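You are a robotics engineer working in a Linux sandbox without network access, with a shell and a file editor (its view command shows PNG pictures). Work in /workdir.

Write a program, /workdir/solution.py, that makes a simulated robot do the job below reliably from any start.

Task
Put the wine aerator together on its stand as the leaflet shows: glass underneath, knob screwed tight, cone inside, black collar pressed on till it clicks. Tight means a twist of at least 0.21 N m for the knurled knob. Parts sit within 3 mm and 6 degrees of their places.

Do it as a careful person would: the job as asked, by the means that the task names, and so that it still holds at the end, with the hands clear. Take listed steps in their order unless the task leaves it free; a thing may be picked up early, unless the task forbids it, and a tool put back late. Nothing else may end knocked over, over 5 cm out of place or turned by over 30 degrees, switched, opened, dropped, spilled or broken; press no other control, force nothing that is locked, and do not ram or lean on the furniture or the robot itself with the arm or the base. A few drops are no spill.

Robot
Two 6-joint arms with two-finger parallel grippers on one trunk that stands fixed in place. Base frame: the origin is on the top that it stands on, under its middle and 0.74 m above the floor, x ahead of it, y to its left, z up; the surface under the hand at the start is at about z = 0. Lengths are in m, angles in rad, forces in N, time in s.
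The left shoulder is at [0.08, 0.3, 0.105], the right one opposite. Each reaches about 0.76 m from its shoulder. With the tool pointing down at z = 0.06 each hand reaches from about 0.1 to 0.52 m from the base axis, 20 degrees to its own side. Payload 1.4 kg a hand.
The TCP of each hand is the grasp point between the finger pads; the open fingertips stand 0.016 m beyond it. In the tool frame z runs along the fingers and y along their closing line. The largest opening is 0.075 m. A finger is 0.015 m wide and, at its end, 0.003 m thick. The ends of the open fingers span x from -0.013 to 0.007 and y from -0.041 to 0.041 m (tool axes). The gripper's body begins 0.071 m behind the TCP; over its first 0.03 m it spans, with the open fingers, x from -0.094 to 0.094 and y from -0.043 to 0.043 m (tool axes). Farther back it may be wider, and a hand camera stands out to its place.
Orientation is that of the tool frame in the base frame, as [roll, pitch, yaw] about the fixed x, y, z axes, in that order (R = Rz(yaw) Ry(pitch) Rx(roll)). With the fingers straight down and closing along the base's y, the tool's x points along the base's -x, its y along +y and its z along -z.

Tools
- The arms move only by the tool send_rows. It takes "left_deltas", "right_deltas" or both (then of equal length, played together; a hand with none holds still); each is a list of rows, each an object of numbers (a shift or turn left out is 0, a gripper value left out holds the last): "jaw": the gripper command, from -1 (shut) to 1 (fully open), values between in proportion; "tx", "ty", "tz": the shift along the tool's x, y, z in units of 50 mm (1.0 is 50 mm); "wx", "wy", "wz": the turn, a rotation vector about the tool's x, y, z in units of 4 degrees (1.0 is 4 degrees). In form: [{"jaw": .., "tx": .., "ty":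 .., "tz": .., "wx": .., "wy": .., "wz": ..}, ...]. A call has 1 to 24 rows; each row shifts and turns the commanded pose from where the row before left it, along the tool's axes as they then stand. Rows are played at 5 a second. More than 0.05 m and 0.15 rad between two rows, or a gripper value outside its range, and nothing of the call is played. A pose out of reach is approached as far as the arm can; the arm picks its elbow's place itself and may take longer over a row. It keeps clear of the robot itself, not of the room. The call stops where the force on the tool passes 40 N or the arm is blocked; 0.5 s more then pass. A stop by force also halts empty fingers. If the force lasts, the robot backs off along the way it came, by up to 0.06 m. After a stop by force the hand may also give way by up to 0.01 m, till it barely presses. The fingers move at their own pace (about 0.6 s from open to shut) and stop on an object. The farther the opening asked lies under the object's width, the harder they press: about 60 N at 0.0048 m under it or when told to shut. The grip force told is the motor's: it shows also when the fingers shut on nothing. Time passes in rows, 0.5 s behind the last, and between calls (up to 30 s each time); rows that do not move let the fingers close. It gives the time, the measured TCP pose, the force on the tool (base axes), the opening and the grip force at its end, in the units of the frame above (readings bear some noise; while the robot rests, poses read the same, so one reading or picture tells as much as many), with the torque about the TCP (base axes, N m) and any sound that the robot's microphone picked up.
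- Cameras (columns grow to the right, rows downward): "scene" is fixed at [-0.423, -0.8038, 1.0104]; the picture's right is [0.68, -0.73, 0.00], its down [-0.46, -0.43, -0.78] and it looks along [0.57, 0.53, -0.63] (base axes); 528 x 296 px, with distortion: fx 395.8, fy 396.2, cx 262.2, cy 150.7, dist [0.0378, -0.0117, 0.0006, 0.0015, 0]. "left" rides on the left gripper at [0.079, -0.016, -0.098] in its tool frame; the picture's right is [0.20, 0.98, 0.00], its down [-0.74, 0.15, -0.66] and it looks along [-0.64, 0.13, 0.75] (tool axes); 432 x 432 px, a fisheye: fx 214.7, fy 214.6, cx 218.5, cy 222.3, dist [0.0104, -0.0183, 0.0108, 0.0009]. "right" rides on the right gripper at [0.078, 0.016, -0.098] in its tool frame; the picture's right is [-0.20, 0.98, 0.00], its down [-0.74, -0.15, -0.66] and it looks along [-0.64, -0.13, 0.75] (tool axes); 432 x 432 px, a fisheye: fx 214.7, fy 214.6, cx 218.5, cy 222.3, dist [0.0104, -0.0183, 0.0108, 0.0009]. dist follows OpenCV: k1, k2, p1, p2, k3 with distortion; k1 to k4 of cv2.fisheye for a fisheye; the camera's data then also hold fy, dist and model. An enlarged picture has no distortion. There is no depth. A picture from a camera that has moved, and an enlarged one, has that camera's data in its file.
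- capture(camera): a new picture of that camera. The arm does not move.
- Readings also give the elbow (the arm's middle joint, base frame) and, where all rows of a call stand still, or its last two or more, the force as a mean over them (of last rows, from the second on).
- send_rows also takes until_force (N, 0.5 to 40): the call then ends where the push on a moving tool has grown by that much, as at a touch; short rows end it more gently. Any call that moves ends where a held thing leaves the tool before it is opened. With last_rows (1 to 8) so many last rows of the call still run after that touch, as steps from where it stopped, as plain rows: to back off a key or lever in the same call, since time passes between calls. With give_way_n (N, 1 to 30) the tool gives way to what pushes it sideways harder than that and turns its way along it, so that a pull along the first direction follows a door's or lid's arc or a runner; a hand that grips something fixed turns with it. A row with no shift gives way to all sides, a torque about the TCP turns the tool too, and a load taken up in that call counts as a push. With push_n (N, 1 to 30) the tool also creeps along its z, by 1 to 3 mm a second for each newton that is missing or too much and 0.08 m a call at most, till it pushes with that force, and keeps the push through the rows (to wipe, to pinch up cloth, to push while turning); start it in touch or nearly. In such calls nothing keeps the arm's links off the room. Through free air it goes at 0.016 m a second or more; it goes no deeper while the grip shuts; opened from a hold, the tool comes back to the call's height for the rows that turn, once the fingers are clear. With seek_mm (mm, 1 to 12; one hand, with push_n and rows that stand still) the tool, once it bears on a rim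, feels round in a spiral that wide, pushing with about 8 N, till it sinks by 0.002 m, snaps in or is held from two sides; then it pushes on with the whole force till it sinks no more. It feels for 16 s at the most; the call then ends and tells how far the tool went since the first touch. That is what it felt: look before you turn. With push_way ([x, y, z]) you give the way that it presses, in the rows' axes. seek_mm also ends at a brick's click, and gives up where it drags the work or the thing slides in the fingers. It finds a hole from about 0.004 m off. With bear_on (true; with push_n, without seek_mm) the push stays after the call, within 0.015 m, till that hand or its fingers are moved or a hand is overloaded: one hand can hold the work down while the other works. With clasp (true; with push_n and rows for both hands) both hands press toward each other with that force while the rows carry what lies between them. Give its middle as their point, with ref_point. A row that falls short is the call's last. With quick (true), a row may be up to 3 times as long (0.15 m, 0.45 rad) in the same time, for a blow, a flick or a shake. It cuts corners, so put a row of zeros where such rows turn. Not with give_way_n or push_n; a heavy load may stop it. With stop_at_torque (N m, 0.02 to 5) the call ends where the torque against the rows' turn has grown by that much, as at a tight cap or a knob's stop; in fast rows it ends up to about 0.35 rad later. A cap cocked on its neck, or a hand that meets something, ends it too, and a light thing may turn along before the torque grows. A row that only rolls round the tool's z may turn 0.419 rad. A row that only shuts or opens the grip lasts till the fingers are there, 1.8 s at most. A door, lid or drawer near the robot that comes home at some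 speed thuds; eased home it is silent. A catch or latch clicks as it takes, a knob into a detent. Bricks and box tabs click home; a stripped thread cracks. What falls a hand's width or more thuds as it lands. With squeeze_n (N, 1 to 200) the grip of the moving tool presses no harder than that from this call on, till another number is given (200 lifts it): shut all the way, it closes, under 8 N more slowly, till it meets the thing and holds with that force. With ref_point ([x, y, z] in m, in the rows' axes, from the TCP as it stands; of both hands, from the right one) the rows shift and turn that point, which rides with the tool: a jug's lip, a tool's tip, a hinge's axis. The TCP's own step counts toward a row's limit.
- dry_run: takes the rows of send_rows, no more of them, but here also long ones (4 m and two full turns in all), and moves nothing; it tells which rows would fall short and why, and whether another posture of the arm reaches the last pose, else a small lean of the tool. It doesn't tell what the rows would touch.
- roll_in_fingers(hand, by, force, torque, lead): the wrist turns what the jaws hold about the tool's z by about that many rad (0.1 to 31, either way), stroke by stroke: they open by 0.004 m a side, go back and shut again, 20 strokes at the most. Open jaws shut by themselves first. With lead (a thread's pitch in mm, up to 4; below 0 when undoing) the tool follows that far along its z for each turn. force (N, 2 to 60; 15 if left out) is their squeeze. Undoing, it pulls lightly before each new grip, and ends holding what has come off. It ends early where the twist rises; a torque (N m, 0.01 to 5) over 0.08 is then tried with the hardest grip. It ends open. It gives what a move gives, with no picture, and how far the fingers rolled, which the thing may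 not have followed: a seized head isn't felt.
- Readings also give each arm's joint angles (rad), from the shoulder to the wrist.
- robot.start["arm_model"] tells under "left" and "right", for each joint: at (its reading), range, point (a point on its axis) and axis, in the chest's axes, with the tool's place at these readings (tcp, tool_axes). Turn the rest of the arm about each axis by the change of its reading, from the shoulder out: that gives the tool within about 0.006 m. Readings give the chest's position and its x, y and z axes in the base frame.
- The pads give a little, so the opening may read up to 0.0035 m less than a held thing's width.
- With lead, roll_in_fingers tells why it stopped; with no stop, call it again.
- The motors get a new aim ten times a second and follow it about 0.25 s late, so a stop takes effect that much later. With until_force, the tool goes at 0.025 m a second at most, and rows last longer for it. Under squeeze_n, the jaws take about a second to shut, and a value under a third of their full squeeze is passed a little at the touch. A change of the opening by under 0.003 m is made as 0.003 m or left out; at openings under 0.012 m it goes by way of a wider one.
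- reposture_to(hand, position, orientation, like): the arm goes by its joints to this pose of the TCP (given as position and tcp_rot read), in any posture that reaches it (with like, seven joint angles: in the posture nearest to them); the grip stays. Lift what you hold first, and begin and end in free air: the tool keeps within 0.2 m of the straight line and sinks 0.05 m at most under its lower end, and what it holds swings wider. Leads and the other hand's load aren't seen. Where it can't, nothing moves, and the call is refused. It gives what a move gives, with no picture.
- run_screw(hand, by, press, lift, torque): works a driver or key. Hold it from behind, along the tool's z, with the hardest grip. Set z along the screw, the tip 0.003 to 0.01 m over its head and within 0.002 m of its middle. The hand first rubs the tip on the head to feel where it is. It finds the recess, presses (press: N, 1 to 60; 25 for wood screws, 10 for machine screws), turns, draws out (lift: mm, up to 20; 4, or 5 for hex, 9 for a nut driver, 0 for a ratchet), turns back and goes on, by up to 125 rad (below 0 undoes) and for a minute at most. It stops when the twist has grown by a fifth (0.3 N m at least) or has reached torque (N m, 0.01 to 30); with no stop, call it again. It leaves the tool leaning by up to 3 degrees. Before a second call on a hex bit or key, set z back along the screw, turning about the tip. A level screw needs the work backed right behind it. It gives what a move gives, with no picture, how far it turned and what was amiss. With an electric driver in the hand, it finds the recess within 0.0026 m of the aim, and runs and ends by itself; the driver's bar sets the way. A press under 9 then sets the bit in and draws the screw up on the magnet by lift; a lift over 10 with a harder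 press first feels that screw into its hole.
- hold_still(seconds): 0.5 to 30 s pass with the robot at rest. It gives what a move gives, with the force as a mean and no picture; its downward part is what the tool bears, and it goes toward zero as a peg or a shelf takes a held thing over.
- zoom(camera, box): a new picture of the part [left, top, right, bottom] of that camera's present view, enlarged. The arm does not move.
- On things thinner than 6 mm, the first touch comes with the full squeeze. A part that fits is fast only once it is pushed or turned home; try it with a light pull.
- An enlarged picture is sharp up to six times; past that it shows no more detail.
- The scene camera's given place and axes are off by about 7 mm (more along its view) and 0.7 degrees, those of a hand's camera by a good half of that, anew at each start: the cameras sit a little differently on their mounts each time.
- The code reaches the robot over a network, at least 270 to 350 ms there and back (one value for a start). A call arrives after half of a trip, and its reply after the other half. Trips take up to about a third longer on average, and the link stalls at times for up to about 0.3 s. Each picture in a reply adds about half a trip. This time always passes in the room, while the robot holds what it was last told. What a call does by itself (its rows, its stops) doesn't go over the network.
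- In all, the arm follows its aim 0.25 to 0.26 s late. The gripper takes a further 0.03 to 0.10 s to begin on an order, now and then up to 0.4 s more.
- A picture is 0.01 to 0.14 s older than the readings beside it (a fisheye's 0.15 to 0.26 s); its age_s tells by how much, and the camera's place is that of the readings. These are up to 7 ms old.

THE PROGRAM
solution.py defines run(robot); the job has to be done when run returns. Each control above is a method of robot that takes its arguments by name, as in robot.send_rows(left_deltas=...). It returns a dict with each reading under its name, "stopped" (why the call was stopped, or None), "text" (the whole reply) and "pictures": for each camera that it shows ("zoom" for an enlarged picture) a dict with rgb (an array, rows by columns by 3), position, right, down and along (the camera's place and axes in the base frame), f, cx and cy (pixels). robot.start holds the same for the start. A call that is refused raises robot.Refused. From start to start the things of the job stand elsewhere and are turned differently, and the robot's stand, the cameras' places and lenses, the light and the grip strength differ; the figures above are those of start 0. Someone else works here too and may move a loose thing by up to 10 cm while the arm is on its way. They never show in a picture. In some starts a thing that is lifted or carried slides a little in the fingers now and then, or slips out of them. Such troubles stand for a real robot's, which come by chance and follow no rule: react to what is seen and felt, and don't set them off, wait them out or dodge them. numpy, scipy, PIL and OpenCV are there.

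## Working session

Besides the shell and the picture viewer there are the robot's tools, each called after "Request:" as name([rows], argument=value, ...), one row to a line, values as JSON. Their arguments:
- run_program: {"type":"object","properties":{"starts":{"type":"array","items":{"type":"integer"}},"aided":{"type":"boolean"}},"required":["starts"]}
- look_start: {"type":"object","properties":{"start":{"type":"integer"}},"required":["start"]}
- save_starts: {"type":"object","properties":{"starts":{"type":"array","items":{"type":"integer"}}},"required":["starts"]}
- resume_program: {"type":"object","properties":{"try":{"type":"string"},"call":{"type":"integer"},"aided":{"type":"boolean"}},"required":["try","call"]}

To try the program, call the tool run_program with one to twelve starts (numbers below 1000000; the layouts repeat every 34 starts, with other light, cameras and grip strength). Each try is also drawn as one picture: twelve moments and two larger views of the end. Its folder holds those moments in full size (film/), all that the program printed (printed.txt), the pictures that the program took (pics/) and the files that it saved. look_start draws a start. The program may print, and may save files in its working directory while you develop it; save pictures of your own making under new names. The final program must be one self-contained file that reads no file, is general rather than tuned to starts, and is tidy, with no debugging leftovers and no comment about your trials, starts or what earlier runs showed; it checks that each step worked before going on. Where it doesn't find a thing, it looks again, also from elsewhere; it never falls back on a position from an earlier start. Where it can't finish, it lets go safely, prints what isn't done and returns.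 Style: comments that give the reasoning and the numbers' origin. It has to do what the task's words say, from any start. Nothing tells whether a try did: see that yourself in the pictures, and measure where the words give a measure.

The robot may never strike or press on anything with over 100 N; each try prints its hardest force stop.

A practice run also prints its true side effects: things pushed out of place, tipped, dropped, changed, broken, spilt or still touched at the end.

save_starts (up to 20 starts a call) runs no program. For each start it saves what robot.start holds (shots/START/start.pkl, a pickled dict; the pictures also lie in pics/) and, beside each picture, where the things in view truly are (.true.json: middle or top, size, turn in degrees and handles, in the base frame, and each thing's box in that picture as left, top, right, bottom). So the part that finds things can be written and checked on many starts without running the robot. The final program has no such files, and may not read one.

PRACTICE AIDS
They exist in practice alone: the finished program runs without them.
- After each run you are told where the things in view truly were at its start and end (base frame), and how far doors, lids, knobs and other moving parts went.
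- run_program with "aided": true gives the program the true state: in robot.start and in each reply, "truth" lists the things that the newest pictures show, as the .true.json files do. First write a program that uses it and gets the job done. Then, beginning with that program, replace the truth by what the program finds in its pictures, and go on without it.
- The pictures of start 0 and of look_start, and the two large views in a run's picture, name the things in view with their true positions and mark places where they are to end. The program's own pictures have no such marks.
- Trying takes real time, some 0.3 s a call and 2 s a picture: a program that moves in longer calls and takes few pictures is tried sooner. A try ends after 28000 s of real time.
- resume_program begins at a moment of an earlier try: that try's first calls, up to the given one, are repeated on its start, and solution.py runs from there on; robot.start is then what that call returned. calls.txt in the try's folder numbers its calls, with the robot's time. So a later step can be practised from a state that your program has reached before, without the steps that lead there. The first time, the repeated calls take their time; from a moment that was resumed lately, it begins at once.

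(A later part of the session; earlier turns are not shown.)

```bash
cd /workdir && ls && wc -l src/*.py && cat mk.sh && cat src/kin.py src/cam.py src/shape.py
```

```text
dev.py
dims.py
ed.py
exp
fing.py
fv.py
lay.py
mk.sh
mock.py
pd.py
pics
rel.py
rs.sh
runs
sheet.py
shots
solution.py
spot_var.py
src
src_043
st.py
start0
survey.py
t.py
t10.py
t11.py
t12.py
t13.py
t14.py
t15.py
t16.py
t17.py
t18.py
t19.py
t2.py
t20.py
t21.py
t22.py
t23.py
t24.py
t25.py
t26.py
t27.py
t28.py
t29.py
t3.py
t30.py
t31.py
t32.py
t33.py
t34.py
t35.py
t36.py
t37.py
t38.py
t39.py
t4.py
t40.py
t41.py
t42.py
t43.py
t44.py
t45.py
t46.py
t47.py
t48.py
t5.py
t6.py
t7.py
t8.py
t9.py
tmp
   103 src/belief.py
    94 src/body.py
    50 src/cam.py
   243 src/find.py
   183 src/fit.py
   429 src/job.py
   126 src/kin.py
    21 src/parts.py
   355 src/plan.py
   229 src/rig.py
   118 src/shape.py
    77 src/spec.py
   141 src/spot.py
  2169 total
#!/bin/bash
# usage: mk.sh [exp files...]  -> solution.py (core + dev files)
cat src/{kin,cam,shape,parts,body,spec,fit,belief,plan,rig,spot,find,job}.py "$@" > solution.py
import collections
import contextlib
import copy
import dataclasses
import functools
import itertools
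import re

import cv2
import numpy as np
from scipy.sparse.csgraph import dijkstra
from scipy.spatial import ConvexHull, cKDTree
from scipy.spatial.transform import Rotation

UP = np.array([0.0, 0.0, 1.0])

def unit(v):
    v = np.asarray(v, float)
    return v / np.maximum(np.linalg.norm(v, axis=-1, keepdims=True), 1e-12)

def rot(v):
    return Rotation.from_rotvec(v).as_matrix()

def rotvec(R):
    return Rotation.from_matrix(R).as_rotvec()

def pose(R=np.eye(3), p=(0, 0, 0)):
    R, p = np.asarray(R, float), np.asarray(p, float)
    T = np.zeros(np.broadcast_shapes(R.shape[:-2], p.shape[:-1]) + (4, 4))
    T[..., :3, :3], T[..., :3, 3], T[..., 3, 3] = R, p, 1
    return T

def inv(T):
    Rt = np.swapaxes(T[..., :3, :3], -1, -2)
    return pose(Rt, -(Rt @ T[..., :3, 3:])[..., 0])

def apply(T, P):
    return np.asarray(P) @ np.swapaxes(T[..., :3, :3], -1, -2) + (T[:3, 3] if T.ndim == 2 else T[..., None, :3, 3])

def turn(axis, a):
    a = np.asarray(a, float)
    i, j = (axis + 1) % 3, (axis + 2) % 3
    T = np.zeros(a.shape + (4, 4))
    T[..., axis, axis] = T[..., 3, 3] = 1
    T[..., i, i] = T[..., j, j] = np.cos(a)
    T[..., j, i] = np.sin(a)
    T[..., i, j] = -np.sin(a)
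    return T

def shift(x=0.0, y=0.0, z=0.0):
    return pose(p=(x, y, z))

SIDE = {"left": 1, "right": -1}
OTHER = {"left": "right", "right": "left"}
UPPER, FORE, FORE_UP, WRIST = 0.264, 0.245, 0.06, 0.0739
TCP_OFF = np.array([0.044, 0.0, 0.1662])
Q_LOW = np.array([-2.583, -1.536, 0.035, -1.536, -1.536, -2.059])
Q_HIGH = np.array([3.019, 2.059, 3.054, 1.536, 1.536, 2.059])

def links(hand, q):
    q = np.asarray(q, float)
    s = SIDE[hand]
    a = shift(0.06, 0.3 * s, 0.105) @ turn(2, -s * q[..., 0]) @ shift(0.02) @ turn(1, q[..., 1])
    b = a @ shift(z=UPPER) @ turn(1, q[..., 2])
    c = b @ shift(-FORE_UP, 0, FORE) @ turn(1, q[..., 3])
    d = c @ shift(z=WRIST) @ turn(0, -s * q[..., 4])
    e = d @ turn(2, -s * q[..., 5]) @ pose(p=TCP_OFF)
    return a, b, c, d, e

def fk(hand, q):
    return links(hand, q)[-1]

def ik(hand, T):
    s = SIDE[hand]
    R = T[..., :3, :3]
    w = T[..., :3, 3] - R @ TCP_OFF - [0.06, 0.3 * s, 0.105]
    yaw = np.arctan2(w[..., 1], w[..., 0])
    R = turn(2, -yaw)[..., :3, :3] @ R
    side = -np.arcsin(np.clip(R[..., 1, 2], -1, 1))
    pitch = np.arctan2(R[..., 0, 2], R[..., 2, 2]) % (2 * np.pi)
    roll = np.arctan2(R[..., 1, 0], R[..., 1, 1])
    r = np.hypot(w[..., 0], w[..., 1]) - 0.02 - WRIST * np.sin(pitch)
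    z = w[..., 2] - WRIST * np.cos(pitch)
    fore = np.hypot(FORE, FORE_UP)
    c = (r * r + z * z - UPPER ** 2 - fore ** 2) / (2 * UPPER * fore)
    bend = np.arccos(np.clip(c, -1, 0.98))
    q1 = np.arctan2(r, z) - np.arctan2(fore * np.sin(bend), UPPER + fore * np.cos(bend))
    q2 = bend + np.arctan2(FORE_UP, FORE)
    q = np.stack([-s * yaw, q1, q2, pitch - q1 - q2, -s * side, -s * roll], -1)
    margin = np.minimum(q - Q_LOW, Q_HIGH - q).min(-1)
    return q, np.minimum(margin, np.where(c < 0.98, bend - 0.35, 0.83 - c))

def read_pose(r, hand):
    return pose(Rotation.from_euler("xyz", r[hand + "_tcp_rot"]).as_matrix(), r[hand + "_position"])

def read_joints(r, hand):
    return np.array(r[hand + "_joint angles"])[[0, 1, 3, 4, 5, 6]] - [0, 0, 0, 0, np.pi / 2, 0]

def padded(P, margin):
    return (P[:, None] + margin * np.vstack([np.eye(3), -np.eye(3)])).reshape(-1, 3)

def skew(p):
    return np.cross(np.eye(3), p)

def joint_twists(hand, q):
    a, b, c, d, _ = links(hand, q)
    s = SIDE[hand]
    axes = np.array([-s * UP, a[:3, 1], b[:3, 1], c[:3, 1], -s * d[:3, 0], -s * d[:3, 2]])
    points = np.array([[0.06, 0.3 * s, 0], a[:3, 3], b[:3, 3], c[:3, 3], d[:3, 3], d[:3, 3]])
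    return np.c_[np.cross(points, axes), axes].T

def own_twists(T):
    R = T[:3, :3]
    return np.block([[R, skew(T[:3, 3]) @ R], [np.zeros((3, 3)), R]])

def about(p):
    return np.block([[np.eye(3), -skew(p)], [np.zeros((3, 3)), np.eye(3)]])

def between(A, B):
    return np.r_[B[:3, 3] - A[:3, 3], rotvec(B[:3, :3] @ A[:3, :3].T)]

def line(A, B, step, angle=0.1):
    d = between(A, B)
    n = int(max(1, np.ceil(np.linalg.norm(d[:3]) / step), np.ceil(np.linalg.norm(d[3:]) / angle)))
    u = np.arange(1, n + 1)[:, None] / n
    return pose(rot(u * d[3:]) @ A[:3, :3], A[:3, 3] + u * d[:3])

class View:
    def __init__(self, pic):
        self.rgb = pic["rgb"]
        self.T = pose(Rotation.from_matrix(np.array([pic["right"], pic["down"], pic["along"]]).T).as_matrix(), pic["position"])
        self.f = np.array([pic["f"], pic.get("fy", pic["f"])])
        self.c = np.array([pic["cx"], pic["cy"]])
        self.model = pic.get("model")
        self.dist = pic.get("dist")
        self.size = np.array(self.rgb.shape[1::-1])

    def pixels(self, P):
        x, y, z = P[..., 0], P[..., 1], P[..., 2]
        if self.model == "fisheye":
            k, r = self.dist, np.hypot(x, y) + 1e-12
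            t = np.minimum(np.arctan2(r, z), 1.5)
            s = t * (1 + t * t * (k[0] + t * t * (k[1] + t * t * (k[2] + t * t * k[3])))) / r
            x, y = x * s, y * s
        else:
            z = np.maximum(z, 1e-3)
            x, y = x / z, y / z
            if self.model == "radial":
                k, r2 = self.dist, np.minimum(x * x + y * y, 2.0)
                s = 1 + r2 * (k[0] + r2 * (k[1] + r2 * k[4]))
                x, y = x * s + 2 * k[2] * x * y + k[3] * (r2 + 2 * x * x), y * s + k[2] * (r2 + 2 * y * y) + 2 * k[3] * x * y
        return np.stack([x * float(self.f[0]) + float(self.c[0]), y * float(self.f[1]) + float(self.c[1])], -1)

    def project(self, P):
        return self.pixels((np.asarray(P) - self.T[:3, 3]) @ self.T[:3, :3])

    def halved(self):
        """The same view with half as many pixels each way, and so with half the grain."""
        half = copy.copy(self)
        half.size, half.f, half.c = self.size // 2, self.f / 2, (self.c - 0.5) / 2
        half.rgb = cv2.resize(self.rgb[:2 * half.size[1], :2 * half.size[0]], tuple(half.size.tolist()), interpolation=cv2.INTER_AREA)
        return half

    def box(self, P):
        """The pixel box to enlarge so as to see the points P. A fisheye's enlargement spans the box's straightened corners."""
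        C = (P - self.T[:3, 3]) @ self.T[:3, :3]
        flat = np.clip(C[:, :2] / np.maximum(C[:, 2:], 0.01), -1.5, 1.5)
        middle = (flat.min(0) + flat.max(0)) / 2
        half = self.size / self.f * max((np.ptp(flat, axis=0) * self.f / self.size).max(), 1 / 6) / 2
        if half.max() > 0.8:
            return None
        t, o = np.linspace(-1, 1, 9), np.ones(9)
        left, top, right, bottom = (self.pixels(np.c_[middle + half * np.c_[x, y], o]) for x, y in ((-o, t), (t, -o), (o, t), (t, o)))
        low = np.clip([left[:, 0].max(), top[:, 1].max()], 0, self.size - 24)
        high = np.clip([right[:, 0].min(), bottom[:, 1].min()], low + 24, self.size)
        return [*low.tolist(), *high.tolist()]

def edge_points(a, b, step, weight):
    n = max(1, int(round(np.linalg.norm(b - a) / step)))
    t = (np.arange(n)[:, None] + 0.5) / n
    return np.c_[a + t * (b - a), np.tile(unit(b - a), (n, 1)), np.full(n, weight)]


class Lathe:
    CELL = 0.00025

    def __init__(self, profile, at=(0, 0, 0), box=None):
        p = np.array([(*v, 1)[:3] for v in profile], float)
        self.rz, self.weight = p[:, :2] / 1000, p[:, 2]
        self.at = np.array(at) / 1000
        self.box = None if box is None else np.array(box) / 1000
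        self.table = None

    def raster(self):
        self.cell = max(self.CELL, np.ptp(self.rz, axis=0).max() / 800)
        self.low, self.high = np.array([0, self.rz[:, 1].min() - 0.002]), self.rz.max(0) + 0.002
        grid = np.stack(np.meshgrid(*[np.arange(a, b + self.cell, self.cell) for a, b in zip(self.low, self.high)], indexing="ij"), -1)
        poly = np.where((self.rz[:, :1] == 0) & (np.arange(2) == 0), -1.0, self.rz)
        poly = np.array([q for a, b, c in zip(self.rz, poly, np.roll(self.rz, 1, 0)) for q in ((a,) if a[0] else (b, a) if c[0] == 0 else (a, b))])
        dist, inside = np.full(grid.shape[:2], np.inf), np.zeros(grid.shape[:2], bool)
        for a, b in zip(poly, np.roll(poly, -1, 0)):
            t = np.clip((grid - a) @ (b - a) / max((b - a) @ (b - a), 1e-12), 0, 1)
            dist = np.minimum(dist, np.linalg.norm(grid - a - t[..., None] * (b - a), axis=-1))
            if a[1] != b[1]:
                cut = a[0] + (grid[..., 1] - a[1]) * (b[0] - a[0]) / (b[1] - a[1])
                inside ^= ((a[1] > grid[..., 1]) != (b[1] > grid[..., 1])) & (grid[..., 0] < cut)
        self.table = np.where(inside, -dist, dist).astype(np.float32)

    def distance(self, P):
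        if self.table is None:
            self.raster()
        x, y, z = P[..., 0] - self.at[0], P[..., 1] - self.at[1], P[..., 2] - self.at[2]
        r = np.hypot(x, y) if self.box is None else np.maximum(np.maximum(abs(x) - self.box[0], abs(y) - self.box[1]), 0)
        rc, zc = np.minimum(r, self.high[0]), np.clip(z, self.low[1], self.high[1])
        d = self.table[(rc / self.cell + 0.5).astype(int), ((zc - self.low[1]) / self.cell + 0.5).astype(int)]
        out = np.hypot(r - rc, z - zc)
        return np.where(out > 0, np.hypot(d, out), d)

    def edges(self, eye, step):
        """Points, directions and weights of the creases and, seen from eye, the outlines."""
        out = []

        def corners(r, z):
            return np.c_[np.array([[1, 1], [-1, 1], [-1, -1], [1, -1]]) * (self.box + r), np.full(4, z)]

        x, y, height = eye - self.at
        for (r, z), w, (r2, z2), w2 in zip(self.rz, self.weight, np.roll(self.rz, -1, 0), np.roll(self.weight, -1)):
            if r == 0:
                continue
            if self.box is not None:
                c = corners(r, z)
                for a, b, e in zip(c, np.roll(c, -1, 0), corners(r2, z2)):
                    if w:
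                        out.append(edge_points(a, b, step, w))
                    if r2 and abs(z2 - z) > 0.0045:
                        out.append(edge_points(a, e, step, max(w, w2)))
                continue
            if w:
                t = np.linspace(0, 2 * np.pi, max(8, int(2 * np.pi * r / step)), endpoint=False)
                o = np.ones_like(t)
                out.append(np.c_[r * np.cos(t), r * np.sin(t), z * o, -np.sin(t), np.cos(t), 0 * o, w * o])
            if z2 > z + 0.0035:
                c = (r + (r2 - r) / (z2 - z) * (height - z)) / max(np.hypot(x, y), 1e-6)
                for t in np.arctan2(y, x) + np.array([-1, 1]) * np.arccos(np.clip(c, -1, 1)):
                    way = np.array([np.cos(t), np.sin(t), 0])
                    out.append(edge_points(r * way + z * UP, r2 * way + z2 * UP, step, float(abs(c) < 1)))
        out = np.vstack(out)
        out[:, :3] += self.at
        return out

    def corners(self):
        r = self.rz[:, 0].max() + (np.zeros(2) if self.box is None else self.box)
        return self.at + np.array([[-r[0], -r[1], self.rz[:, 1].min()], [r[0], r[1], self.rz[:, 1].max()]])


class Shape:
    def __init__(self, *solids, clear=False):
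        self.solids, self.clear = solids, clear
        c = np.vstack([s.corners() for s in solids])
        self.low, self.high = c.min(0), c.max(0)
        self.middle, self.radius = (self.low + self.high) / 2, np.linalg.norm(self.high - self.low) / 2

    def distance(self, P):
        return np.min([s.distance(P) for s in self.solids], 0)

    def edges(self, eye, step):
        return np.vstack([s.edges(eye, step) for s in self.solids])

    def hides(self, P, eye, slack=-0.0003):
        """Which points lie behind this shape, by marching along the rays to the eye."""
        hidden = np.zeros(len(P), bool)
        way = unit(eye - P)
        mid = ((self.middle - P) * way).sum(1)
        half = np.sqrt(np.maximum((self.radius + 0.005) ** 2 - ((self.middle - P) ** 2).sum(1) + mid ** 2, 0))
        t, end = np.maximum(mid - half, 0), np.minimum(mid + half, np.linalg.norm(eye - P, axis=1))
        live = np.nonzero(t < end)[0]
        while len(live):
            steps = t[live, None] + np.arange(6) * 0.0012
            d = self.distance(P[live, None] + steps[..., None] * way[live, None])
            hidden[live] = (d < slack).any(1)
            t[live] = steps[:, -1] + np.maximum(d[:, -1] - slack, 0.0012)
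            live = live[~hidden[live] & (t[live] < end[live])]
        return hidden

    def skin(self):
        """Some points that span the surface."""
        P = self.edges(np.array([1.0, 0, 0]), 0.004)[:, :3]
        picked = [0]
        gap = np.linalg.norm(P - P[0], axis=1)
        while len(picked) < 40:
            picked.append(gap.argmax())
            gap = np.minimum(gap, np.linalg.norm(P - P[picked[-1]], axis=1))
        return P[picked]
```

```bash
cd /workdir && cat src/parts.py src/body.py src/spec.py src/fit.py
```

```text
PARTS = {
    "base": Shape(
        Lathe([(0, 3), (55, 3), (55, 19.2), (54.2, 20), (0, 20)], box=(35, 0)),
        Lathe([(10.3, 20), (16, 20), (16, 60), (12.5, 60), (10.3, 57.8)], at=(-50, 0, 0), box=(0, 0)),
        Lathe([(30.6, 20), (35, 20), (35, 26), (32.5, 26), (30.6, 23.8)], at=(40, 0, 0))),
    "dish": Shape(Lathe([(0, 0), (28.5, 0), (30, 1.5), (30, 17), (27.5, 17), (26, 15.5), (26, 4), (0, 4)])),
    "glass": Shape(Lathe([(0, 0), (23.2, 0), (25.9, 74), (24, 74, 0), (21.5, 6, 0), (0, 6)]), clear=True),
    "column": Shape(
        Lathe([(0, 0), (8.6, 0), (10, 1.4), (10, 130), (7, 130), (7, 144), (5.8, 145), (0, 145)], box=(0, 0)),
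        Lathe([(0, 145), (4, 145), (4, 157.8), (3, 159), (0, 159)])),
    "arm": Shape(
        Lathe([(8.7, 0), (17, 0), (17, 16.4), (8.7, 16.4), (7.2, 15), (7.2, 1.6)], box=(0, 0)),
        Lathe([(0, 0), (11.9, 0), (11.9, 15.3), (0, 15.3)], at=(42, 0, 0), box=(15, 0)),
        Lathe([(15.1, 0), (25.6, 0), (25.6, 16.4), (17.1, 16.4), (15.1, 14.5)], at=(90, 0, 0))),
    "knob": Shape(Lathe([(0, 0), (11, 0), (11, 6), (16, 6), (16, 19.5), (14, 22), (0, 22)])),
    "body": Shape(Lathe([(0, 0), (14, 0), (14.8, 1), (14.8, 49.7), (23, 49.7), (23, 86), (21, 86), (19, 84), (19, 54.5), (0, 54.5)])),
    "cone": Shape(Lathe([(0, 0), (15.6, 0), (18, 2.4), (18, 4), (6, 14), (6, 43), (4, 45), (0, 45)])),
    "collar": Shape(Lathe([(25.4, 0), (28.3, 0), (28.3, 44), (26.6, 44), (25, 42.4), (25, 20), (19, 16), (19, 8), (23.3, 8), (23.3, 2.7)])),
    "sieve": Shape(Lathe([(0, 0), (20.6, 0), (24.6, 5), (24.6, 11.9), (28.3, 11.9), (28.3, 23), (23.6, 23), (21.5, 21), (21.5, 5.6), (0, 5.6)])),
}

class Hull:
    """A convex solid given by its corners in mm, with those of its edges that show well."""

    def __init__(self, points, lines=()):
        self.points, self.lines = np.array(points) / 1000, np.array(lines).reshape(-1, 2, 3) / 1000
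        self.planes = np.unique(ConvexHull(self.points).equations.round(6), axis=0)

    def distance(self, P):
        return (P @ self.planes[:, :3].T + self.planes[:, 3]).max(-1)

    def edges(self, eye, step):
        return np.vstack([np.zeros((0, 7))] + [edge_points(a, b, step, 1) for a, b in self.lines])

    def corners(self):
        return np.array([self.points.min(0), self.points.max(0)])


class Balls:
    """A rough stand-in for a part of the robot."""
    clear = False

    def __init__(self, centres, radii):
        self.centres, self.radii = centres, radii

    def distance(self, P):
        square = (P * P).sum(-1)[..., None] - 2 * P @ self.centres.T + (self.centres ** 2).sum(1)
        return (np.sqrt(np.maximum(square, 0)) - self.radii).min(-1)

    def hides(self, P, eye, slack):
        way, to = unit(P - eye), self.centres - eye
        along = way @ to.T
        near = (to * to).sum(1) - along ** 2 < (self.radii + slack) ** 2
        return (near & (along > 0) & (along < np.linalg.norm(P - eye, axis=1)[:, None])).any(1)


def chain(a, b, n):
    return np.linspace(a, b, n) / 1000


# A finger in tool axes, y counted from its inner face: a wedge for the tip and one for the root.
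TIP = [(5.4, 0, 16), (6.8, 2.4, 16), (-4.3, 0, 16), (-4.3, 2.4, 16), (7.2, 0.4, -15), (8, 7.3, -15), (-30.7, 0.8, -15), (-30.7, 5, -15)]
ROOT = TIP[4:] + [(7, 2.9, -50), (7.7, 22.3, -50), (-62, 2, -41), (-62, 12, -45), (-92, 2, -48), (-92, 22, -66), (7, 22, -66), (7, 2, -66), (-92, 2, -66)]
FINGER_EDGES = [((5.4, -0.1, 16), (7.2, 0.4, -15)), ((7.2, 0.4, -15), (7, 2.9, -50)), ((6.8, 2.4, 16), (7.4, 4.6, 0)),
                ((7.4, 4.6, 0), (8, 7.3, -15)), ((8, 7.3, -15), (7.7, 22.3, -50)), ((-4.3, -0.4, 16), (-42, 1.3, -28.2)),
                ((5.4, -0.1, 16), (6.8, 2.4, 16)), ((5.4, -0.1, 16), (-4.3, -0.4, 16))]
PALM = [(x, y, z) for x in (-94, 7) for y in (-43, 43) for z in (-66, -101)]


@functools.lru_cache(64)
def gripper(opening_mm, clear=False):
    def placed(points, side):
        return (np.array(points) + [0, opening_mm / 2, 0]) * [1, side, 1]

    tips = [Hull(placed(TIP, side), placed(FINGER_EDGES, side)) for side in (1, -1)]
    return Shape(*tips, *[Hull(placed(ROOT, side)) for side in (1, -1)], Hull(PALM), clear=clear)


def balls(*groups):
    """Rows of x, y, z, radius, and the air that is to be left round the ball."""
    return np.vstack([np.c_[points, np.full(len(points), r / 1000), np.full(len(points), air / 1000)] for points, r, air in groups])


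FINGER_BALLS = balls((chain((4.5, 1.5, 14.5), (-3, 1.5, 14.5), 2), 1.8, 1.5),
                     (chain((4.5, 2.5, 7), (4, 4, -15), 4), 3.3, 1.5), (chain((-8, 2, 7), (-27, 3, -15), 4), 2.8, 1.5),
                     (chain((1, 7, -26), (-2, 12, -55), 3), 9, 3), (chain((-35, 5, -28), (-83, 12, -57), 5), 9, 4),
                     (chain((-25, 10, -45), (-55, 12, -57), 2), 12, 3))
HAND_BALLS = balls(*[(chain((-8, y, -83), (-78, y, -83), 4), 20, 6) for y in (-27, 0, 27)],
                   (chain((-44, 0, -110), (-44, 0, -200), 4), 35, 10), (chain((0, 0, -118), (55, 0, -112), 3), 16, 6))
CAMERA_BALL = {hand: balls((chain((83, -20 * s, -108), (0, 0, 0), 1), 20, 8)) for hand, s in SIDE.items()}
UPPER_BALLS = balls((chain((0, 0, 90), (0, 0, 264), 5), 42, 15))
FORE_BALLS = balls((chain((-60, 0, 40), (-60, 0, 245), 6), 36, 15))
WRIST_BALLS = balls((chain((-50, 0, 74), (0, 0, 74), 2), 36, 12))
FOOT_BALLS = {hand: balls((chain((60, 300 * s, 15), (60, 300 * s, 55), 2), 45, 0), (chain((80, 300 * s, 105), (0, 0, 0), 1), 52, 0))
              for hand, s in SIDE.items()}
MAST_BALLS = balls((chain((0, 0, 10), (0, 0, 45), 2), 58, 0), (chain((0, 0, 80), (-135, 0, 540), 16), 28, 0),
                   (chain((-135, 0, 570), (-135, 0, 680), 4), 30, 0), (chain((-80, -30, 700), (-80, 30, 700), 2), 60, 0))


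def guard_distance(P):
    """How far points are from the arms' feet and shoulders, as large as the robot's own guard takes them to be."""
    P = np.stack([P[..., 0], abs(P[..., 1]) - 0.3, P[..., 2]], -1)
    foot = np.linalg.norm(np.maximum(abs(P - [0.055, 0, 0]) - [0.045, 0.11, 0.064], 0), axis=-1)
    return np.minimum(foot, np.linalg.norm(P - [0.08, 0, 0.105], axis=-1) - 0.066)


def arm_balls(hand, q, opening, load=None):
    """Centres, radii and wanted air of the balls that cover an arm; load holds more of them in tool axes."""
    a, b, c, _, e = links(hand, q)
    finger = FINGER_BALLS + [0, opening / 2, 0, 0, 0]
    tool = np.vstack([finger, finger * [1, -1, 1, 1, 1], HAND_BALLS, CAMERA_BALL[hand]] + ([] if load is None else [load]))
    groups = ((a, UPPER_BALLS), (b, FORE_BALLS), (c, WRIST_BALLS), (e, tool))
    table = np.vstack([g for _, g in groups])
    return np.concatenate([apply(T, g[:, :3]) for T, g in groups], -2), table[:, 3], table[:, 4]

BOARD = [(-210, -96.5, 0), (210, -96.5, 0), (210, 38, 265), (-210, 38, 265)]
SHAPES = {**PARTS, "leaflet": Shape(Hull(BOARD + [(-210, 96.5, 0), (210, 96.5, 0)], list(zip(BOARD, np.roll(BOARD, 1, 0)))))}

PLAY, DRIFT, SIZE = 0.002, 0.004, 0.008


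@dataclasses.dataclass
class Step:
    """How a part is held and where it goes; lengths in mm."""
    on: str            # the part that takes it
    seat: tuple        # its place in that part's frame
    depth: float       # how far above the seat it is clear of that part
    bites: list        # where the pads go: the point between them, the part's width there, and turns about its axis in degrees
    pad: float         # how far beyond the TCP such a point lies
    squeeze: float     # N
    ways: int = 0      # in how many turns about its axis it looks the same; 0 for a round one
    free: float = 0    # how much of the depth it only passes round a thin stud or stem


STEPS = {
    "dish": Step("base", (40, 0, 20), 6, [((0, 0, 15), 60, [0])], 10, 30),
    "glass": Step("dish", (0, 0, 4), 13, [((0, 0, 48), 49.6, [0])], 2, 20),
    "column": Step("base", (-50, 0, 20), 40, [((0, 0, 90), 20, [0]), ((0, 0, 115), 20, [0])], 11, 60, 4),
    "arm": Step("column", (0, 0, 130), 29, [((0, 0, 12), 34, [0, 180]), ((35, 0, 11.5), 23.8, [0, 180]),
                                            ((90, 0, 12), 51.2, [-40, -20, 0, 20, 40, 140, 160, 180, 200, 220])], 10, 50, 1, 14),
    "knob": Step("column", (0, 0, 153), 6, [((0, 0, 14), 32, [0])], 9, 40),
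    "body": Step("arm", (90, 0, -33.8), 50.2, [((0, 0, 70), 46, [0])], 4, 40),
    "cone": Step("body", (0, 0, 54), 32, [((0, 0, 39), 12, [0])], 9, 20),
    "collar": Step("body", (0, 0, 78.5), 20.5, [((0, 0, 24), 56.2, [0])], 2, 60, 0, 13),
    "sieve": Step("collar", (0, 0, 32.1), 11.9, [((0, 0, 21), 56.6, [0])], 10, 30),
}
KNOB_HOME, PITCH = 0.146, 0.00125
TIGHT = 0.34
HOLD_DOWN = 8
PRESS = 32
STIFFNESS = np.array([80, 80, 80, 10, 10, 7])
STAND_OFF = 0.075
GOOD_FIT, SURE_FIT = 0.17, 0.3
MOUNT = {"left": pose(rot([-0.5997, -0.488, 1.3037]), [0.0786, -0.0163, -0.0973]),
         "right": pose(rot([-0.515, -0.6325, 1.6898]), [0.0787, 0.0163, -0.0985])}
HOVER = 0.018
PECKS = ((0, 0, 0), (0, 0, 0), (-1.3, 0, 1.3), (1.3, 0, -1.3), (0, 1.2, 1.3), (0, -1.2, -1.3), (-2.5, 0, 0), (2.5, 0, 0))
MOST_TROUBLES = 10
LOOKS = 10


TURNED = ("leaflet", "base", "column", "arm")


def seat_of(name):
    return shift(*np.array(STEPS[name].seat) / 1000)


def play_of(name, mm, degrees):
    """A covariance for a part's pose; a round part's turn about its axis means nothing and is left alone."""
    return spread(mm, degrees * np.array([1, 1, name not in STEPS or STEPS[name].ways > 0]))


def resting(name, tilts):
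    """Poses in which a thing lies on the table, tipped about its y axis by these degrees, with its middle over the origin."""
    shape = SHAPES[name]
    poses = turn(1, -np.radians(tilts)) @ pose(p=-shape.middle)
    lowest = apply(poses, shape.edges(np.array([1.0, 0, 0]), 0.002)[:, :3])[..., 2].min(1)
    return pose(p=-lowest[:, None] * UP) @ poses


RESTS = {name: resting(name, tilts) for name, tilts in {
    "dish": [0, 180], "glass": [0, 88], "column": [90, 0], "arm": [0], "knob": [0, 180, 90], "body": [0, 80.5, 180],
    "cone": [0, 107], "collar": [0, 90, 180], "sieve": [0, 180]}.items()}
RESTS.update({"base": np.eye(4)[None], "leaflet": np.eye(4)[None]})


def on_table(T, mm, degrees, lift=0.3):
    """A covariance, in its own axes, for a thing at pose T that may have slid and turned on the table."""
    R = np.kron(np.eye(2), T[:3, :3])
    return R.T @ spread([mm, mm, lift], [lift, lift, degrees]) @ R

def soft_picture(view):
    if not hasattr(view, "soft"):
        a = np.sqrt(view.rgb.astype(np.float32) + 12)
        a = a @ np.float32([[1 / 3, 0.8, 0.4], [1 / 3, 0, -0.8], [1 / 3, -0.8, 0.4]])
        a[..., 0], a[..., 1:] = cv2.GaussianBlur(a[..., 0], (0, 0), 0.7), cv2.GaussianBlur(a[..., 1:], (0, 0), 1.2)
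        view.soft = a
        view.gy, view.gx = np.gradient(a, axis=(0, 1))
        view.grain = max(0.012, float(np.percentile(np.linalg.norm(view.gx, axis=2)[view.rgb.max(2) > 25], 50)))
    return view.soft


def visible_edges(shape, eye, step):
    E = shape.edges(eye, step)
    E = E[E[:, 6] > 0]
    return E if shape.clear else E[~shape.hides(E[:, :3], eye)]


def outline(view, shape, T, others=(), px=4.0, margin=3):
    """The edge points of a shape at pose T that the view can see."""
    eye = apply(inv(T), view.T[:3, 3])
    E = visible_edges(shape, eye, px * np.linalg.norm(eye - shape.middle) / view.f[0])
    u = view.project(apply(T, E[:, :3]))
    E = E[(u > margin).all(1) & (u < view.size - 1 - margin).all(1)]
    for other, To, slack in others:
        if not other.clear:
            back = inv(To)
            E = E[~other.hides(apply(back @ T, E[:, :3]), apply(back, view.T[:3, 3]), slack)]
    return E


def in_picture(view, T, E):
    P = apply(T, E[:, :3])
    u = view.project(P)
    t = unit(view.project(P + 1e-4 * E[:, 3:6] @ T[:3, :3].T) - u)
    return P, u, t[:, ::-1] * [-1, 1]


def contrast(view, u, n, offsets):
    """How strongly the picture changes across the edge at each offset, from 0 to 1."""
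    soft_picture(view)
    at = (u[:, None, None] + offsets[:, None, None] * n[:, None, None] + np.array([-1.5, 0, 1.5])[:, None] * (n[:, ::-1] * [-1, 1])[:, None, None])
    at = at.astype(np.float32).reshape(len(u), -1, 2)
    gx, gy = (cv2.remap(g, at, None, cv2.INTER_LINEAR).reshape(len(u), -1, 3, 3).mean(2) for g in (view.gx, view.gy))
    nx, ny = n[:, 0, None, None], n[:, 1, None, None]
    across, along = np.linalg.norm(gx * nx + gy * ny, axis=2), np.linalg.norm(gx * ny - gy * nx, axis=2)
    return across, np.maximum(across - along, 0) ** 2 / (across ** 2 + (3 * view.grain) ** 2)


def nearest_edges(view, u, n, reach):
    s = np.arange(-reach - 1, reach + 1.01, 0.5)
    g, sure = contrast(view, u, n, s)
    a, b, c = g[:, :-2], g[:, 1:-1], g[:, 2:]
    score = np.where((b >= a) & (b > c), sure[:, 1:-1], 0)
    k = (score * np.exp(-(s[1:-1] / reach) ** 2)).argmax(1)
    i = np.arange(len(u))
    a, b, c = a[i, k], b[i, k], c[i, k]
    return s[k + 1] + 0.25 * np.clip((a - c) / np.minimum(a - 2 * b + c, -1e-9), -1, 1), score[i, k]


def nudge(T, x, centre):
    R = rot(x[3:])
    return pose(R, centre + x[:3] - R @ centre) @ T


def pixel_slopes(view, P, u, n, origin):
    """By how many pixels each edge point moves across its edge for a shift, and a turn about the origin."""
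    J = ((view.project(P + 1e-5 * np.eye(3)[:, None]) - u) * n).sum(-1).T / 1e-5
    return np.c_[J, np.cross(P - origin, J)]


def refine(view, E, T, info, reaches=(4, 3, 2, 1.5, 1.5), T0=None):
    T0 = T if T0 is None else T0
    for reach in reaches:
        P, u, n = in_picture(view, T, E)
        d, w = nearest_edges(view, u, n, reach)
        J, off = pixel_slopes(view, P, u, n, T[:3, 3]), between(T0, T)
        x = np.zeros(6)
        for scale in (reach / 2, reach / 3, reach / 3):
            k = w * E[:, 6] / (1 + ((d - J @ x) / scale) ** 2) ** 2
            H = (J.T * k) @ J / 4
            x = np.linalg.solve(H + info, (J.T * k) @ d / 4 - info @ off)
        T = nudge(T, x, T[:3, 3])
    return T, H, float(k.sum() / E[:, 6].sum())


def weakest_support(view, E, T, telling):
    """The share of an outline that lies on edges: among the telling points, or those that hold it against the least resisted shift.

    One long straight edge, the table's say, bears out a third of the column's outline, but next to nothing of this."""
    P, u, n = in_picture(view, T, E)
    d, w = nearest_edges(view, u, n, 1.5)
    J, w = pixel_slopes(view, P, u, n, T[:3, 3])[:, :3], w / (1 + 4 * d * d) ** 2
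    return min(np.linalg.eigvals(np.linalg.pinv(J.T @ J) @ (J.T * w) @ J).real.min(), w[telling].sum() / max(telling.sum(), 20))


def edge_maps(view, blur):
    """For twelve directions, how much more like an edge each pixel is than its surroundings."""
    if not hasattr(view, "maps"):
        soft_picture(view)
        sharp = []
        for a in np.arange(12) * np.pi / 12:
            c, s = np.float32(np.cos(a)), np.float32(np.sin(a))
            smear = np.zeros((7, 7), np.float32)
            for t in np.linspace(-2.4, 2.4, 9):
                smear[int(round(3 + t * c)), int(round(3 - t * s))] += 1 / 9
            across, along = (np.sqrt(cv2.transform(cv2.filter2D(g, -1, smear) ** 2, np.ones((1, 3))))
                             for g in (view.gx * c + view.gy * s, view.gx * s - view.gy * c))
            sharp.append(np.maximum(across - along, 0) ** 2 / (across ** 2 + np.float32(2.5 * view.grain) ** 2))
        view.maps = {0: sharp}
    if blur not in view.maps:
        maps = np.array([cv2.GaussianBlur(m, (0, 0), blur) - 0.7 * cv2.blur(m, (int(6 * blur + 10) | 1,) * 2) for m in view.maps[0]])
        maps[:, [0, -1]] = maps[:, :, [0, -1]] = 0
        view.maps[blur] = maps * np.float32(np.hypot(blur, 1.5) / 2)
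    return view.maps[blur]


def edge_scores(view, E, poses, blur):
    """How well an outline lies on the picture's edges at each of many poses."""
    maps, out = edge_maps(view, blur), []
    E = E.astype(np.float32)
    for i in range(0, len(poses), 500):
        T = (inv(view.T) @ poses[i:i + 500]).astype(np.float32)
        u = view.pixels(apply(T, E[:, :3]))
        t = view.pixels(apply(T, E[:, :3] + 0.001 * E[:, 3:6])) - u
        way = np.rint(np.arctan2(t[..., 0], -t[..., 1]) * (12 / np.pi)).astype(int) % 12
        x, y = (np.clip(u[..., k] + 0.5, 0, view.size[k] - 1).astype(int) for k in (0, 1))
        out.append(maps[way, y, x] @ E[:, 6] / max(E[:, 6].sum(), 1))
    return np.concatenate(out)


def nudged(T, X):
    return pose(rot(X[:, 3:]) @ T[:3, :3], T[:3, 3] + X[:, :3])


def search(view, E, T0, cov, keep=5):
    """Likely poses: draw many, keep the best that differ, and draw round those again on sharper maps."""
    E = E[np.linspace(0, len(E) - 1, min(len(E), 110)).astype(int)]
    J = pixel_slopes(view, *in_picture(view, T0, E), T0[:3, 3])
    metric, info = J.T @ J / len(J), np.linalg.inv(cov)
    rng = np.random.default_rng(0)
    scatter = np.sqrt(np.trace(metric @ cov))
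    blur = float(np.clip(2 ** np.round(np.log2(scatter / 3.5)), 1, 16))
    X = rng.multivariate_normal(np.zeros(6), 2 * cov, int(np.clip(600 * scatter, 600, 9000)), check_valid="ignore")
    X[0] = 0
    while True:
        score = edge_scores(view, E, nudged(T0, X), blur) - 0.0015 * ((X @ info) * X).sum(1)
        best = []
        for _ in range(keep if blur == 1 else 16):
            best.append(X[score.argmax()])
            score[(((X - best[-1]) @ metric) * (X - best[-1])).sum(1) < (1.3 * blur) ** 2] = -9
        if blur == 1:
            return nudged(T0, np.array(best))
        steps = rng.multivariate_normal(np.zeros(6), np.linalg.inv(info + metric / (0.45 * blur) ** 2), 200, check_valid="ignore")
        steps[0] = 0
        X = (np.array(best)[:, None] + steps).reshape(-1, 6)
        blur /= 2


def locate(view, shape, T0, cov, others=()):
    """Fit a shape whose pose is T0 with covariance cov (shift, then turn about its origin)."""
    E = outline(view, shape, T0, others)
    if len(E) < 20:
        return T0, np.zeros((6, 6)), 0.0
    info = np.linalg.inv(cov)
    fits = [refine(view, E, T, info, (4, 3, 2, 1.5), T0) for T in (T0, *search(view, E, T0, cov))]
    T = max(fits, key=lambda fit: fit[2] - 0.002 * between(T0, fit[0]) @ info @ between(T0, fit[0]))[0]
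    E = outline(view, shape, T, others, 3.0)
    if len(E) < 20:
        return T0, np.zeros((6, 6)), 0.0
    return refine(view, E, T, info, (3, 2, 1.5, 1.5), T0)


def fit_floor(view, P, origin):
    """The error that a fit keeps however many edge points it has, from the model's dimensions and the edges' blur."""
    middle = P.mean(0)
    ray = middle - view.T[:3, 3]
    far, size = np.linalg.norm(ray), np.sqrt(((P - middle) ** 2).sum(1).mean())
    side = 0.00012 + 0.25 * far / view.f[0]
    cov = np.diag([side ** 2] * 3 + [(0.7 * side / size) ** 2] * 3)
    cov[:3, :3] += np.outer(ray, ray) * (0.5 * side / size) ** 2
    A = about(origin - middle)
    return A @ cov @ A.T
```

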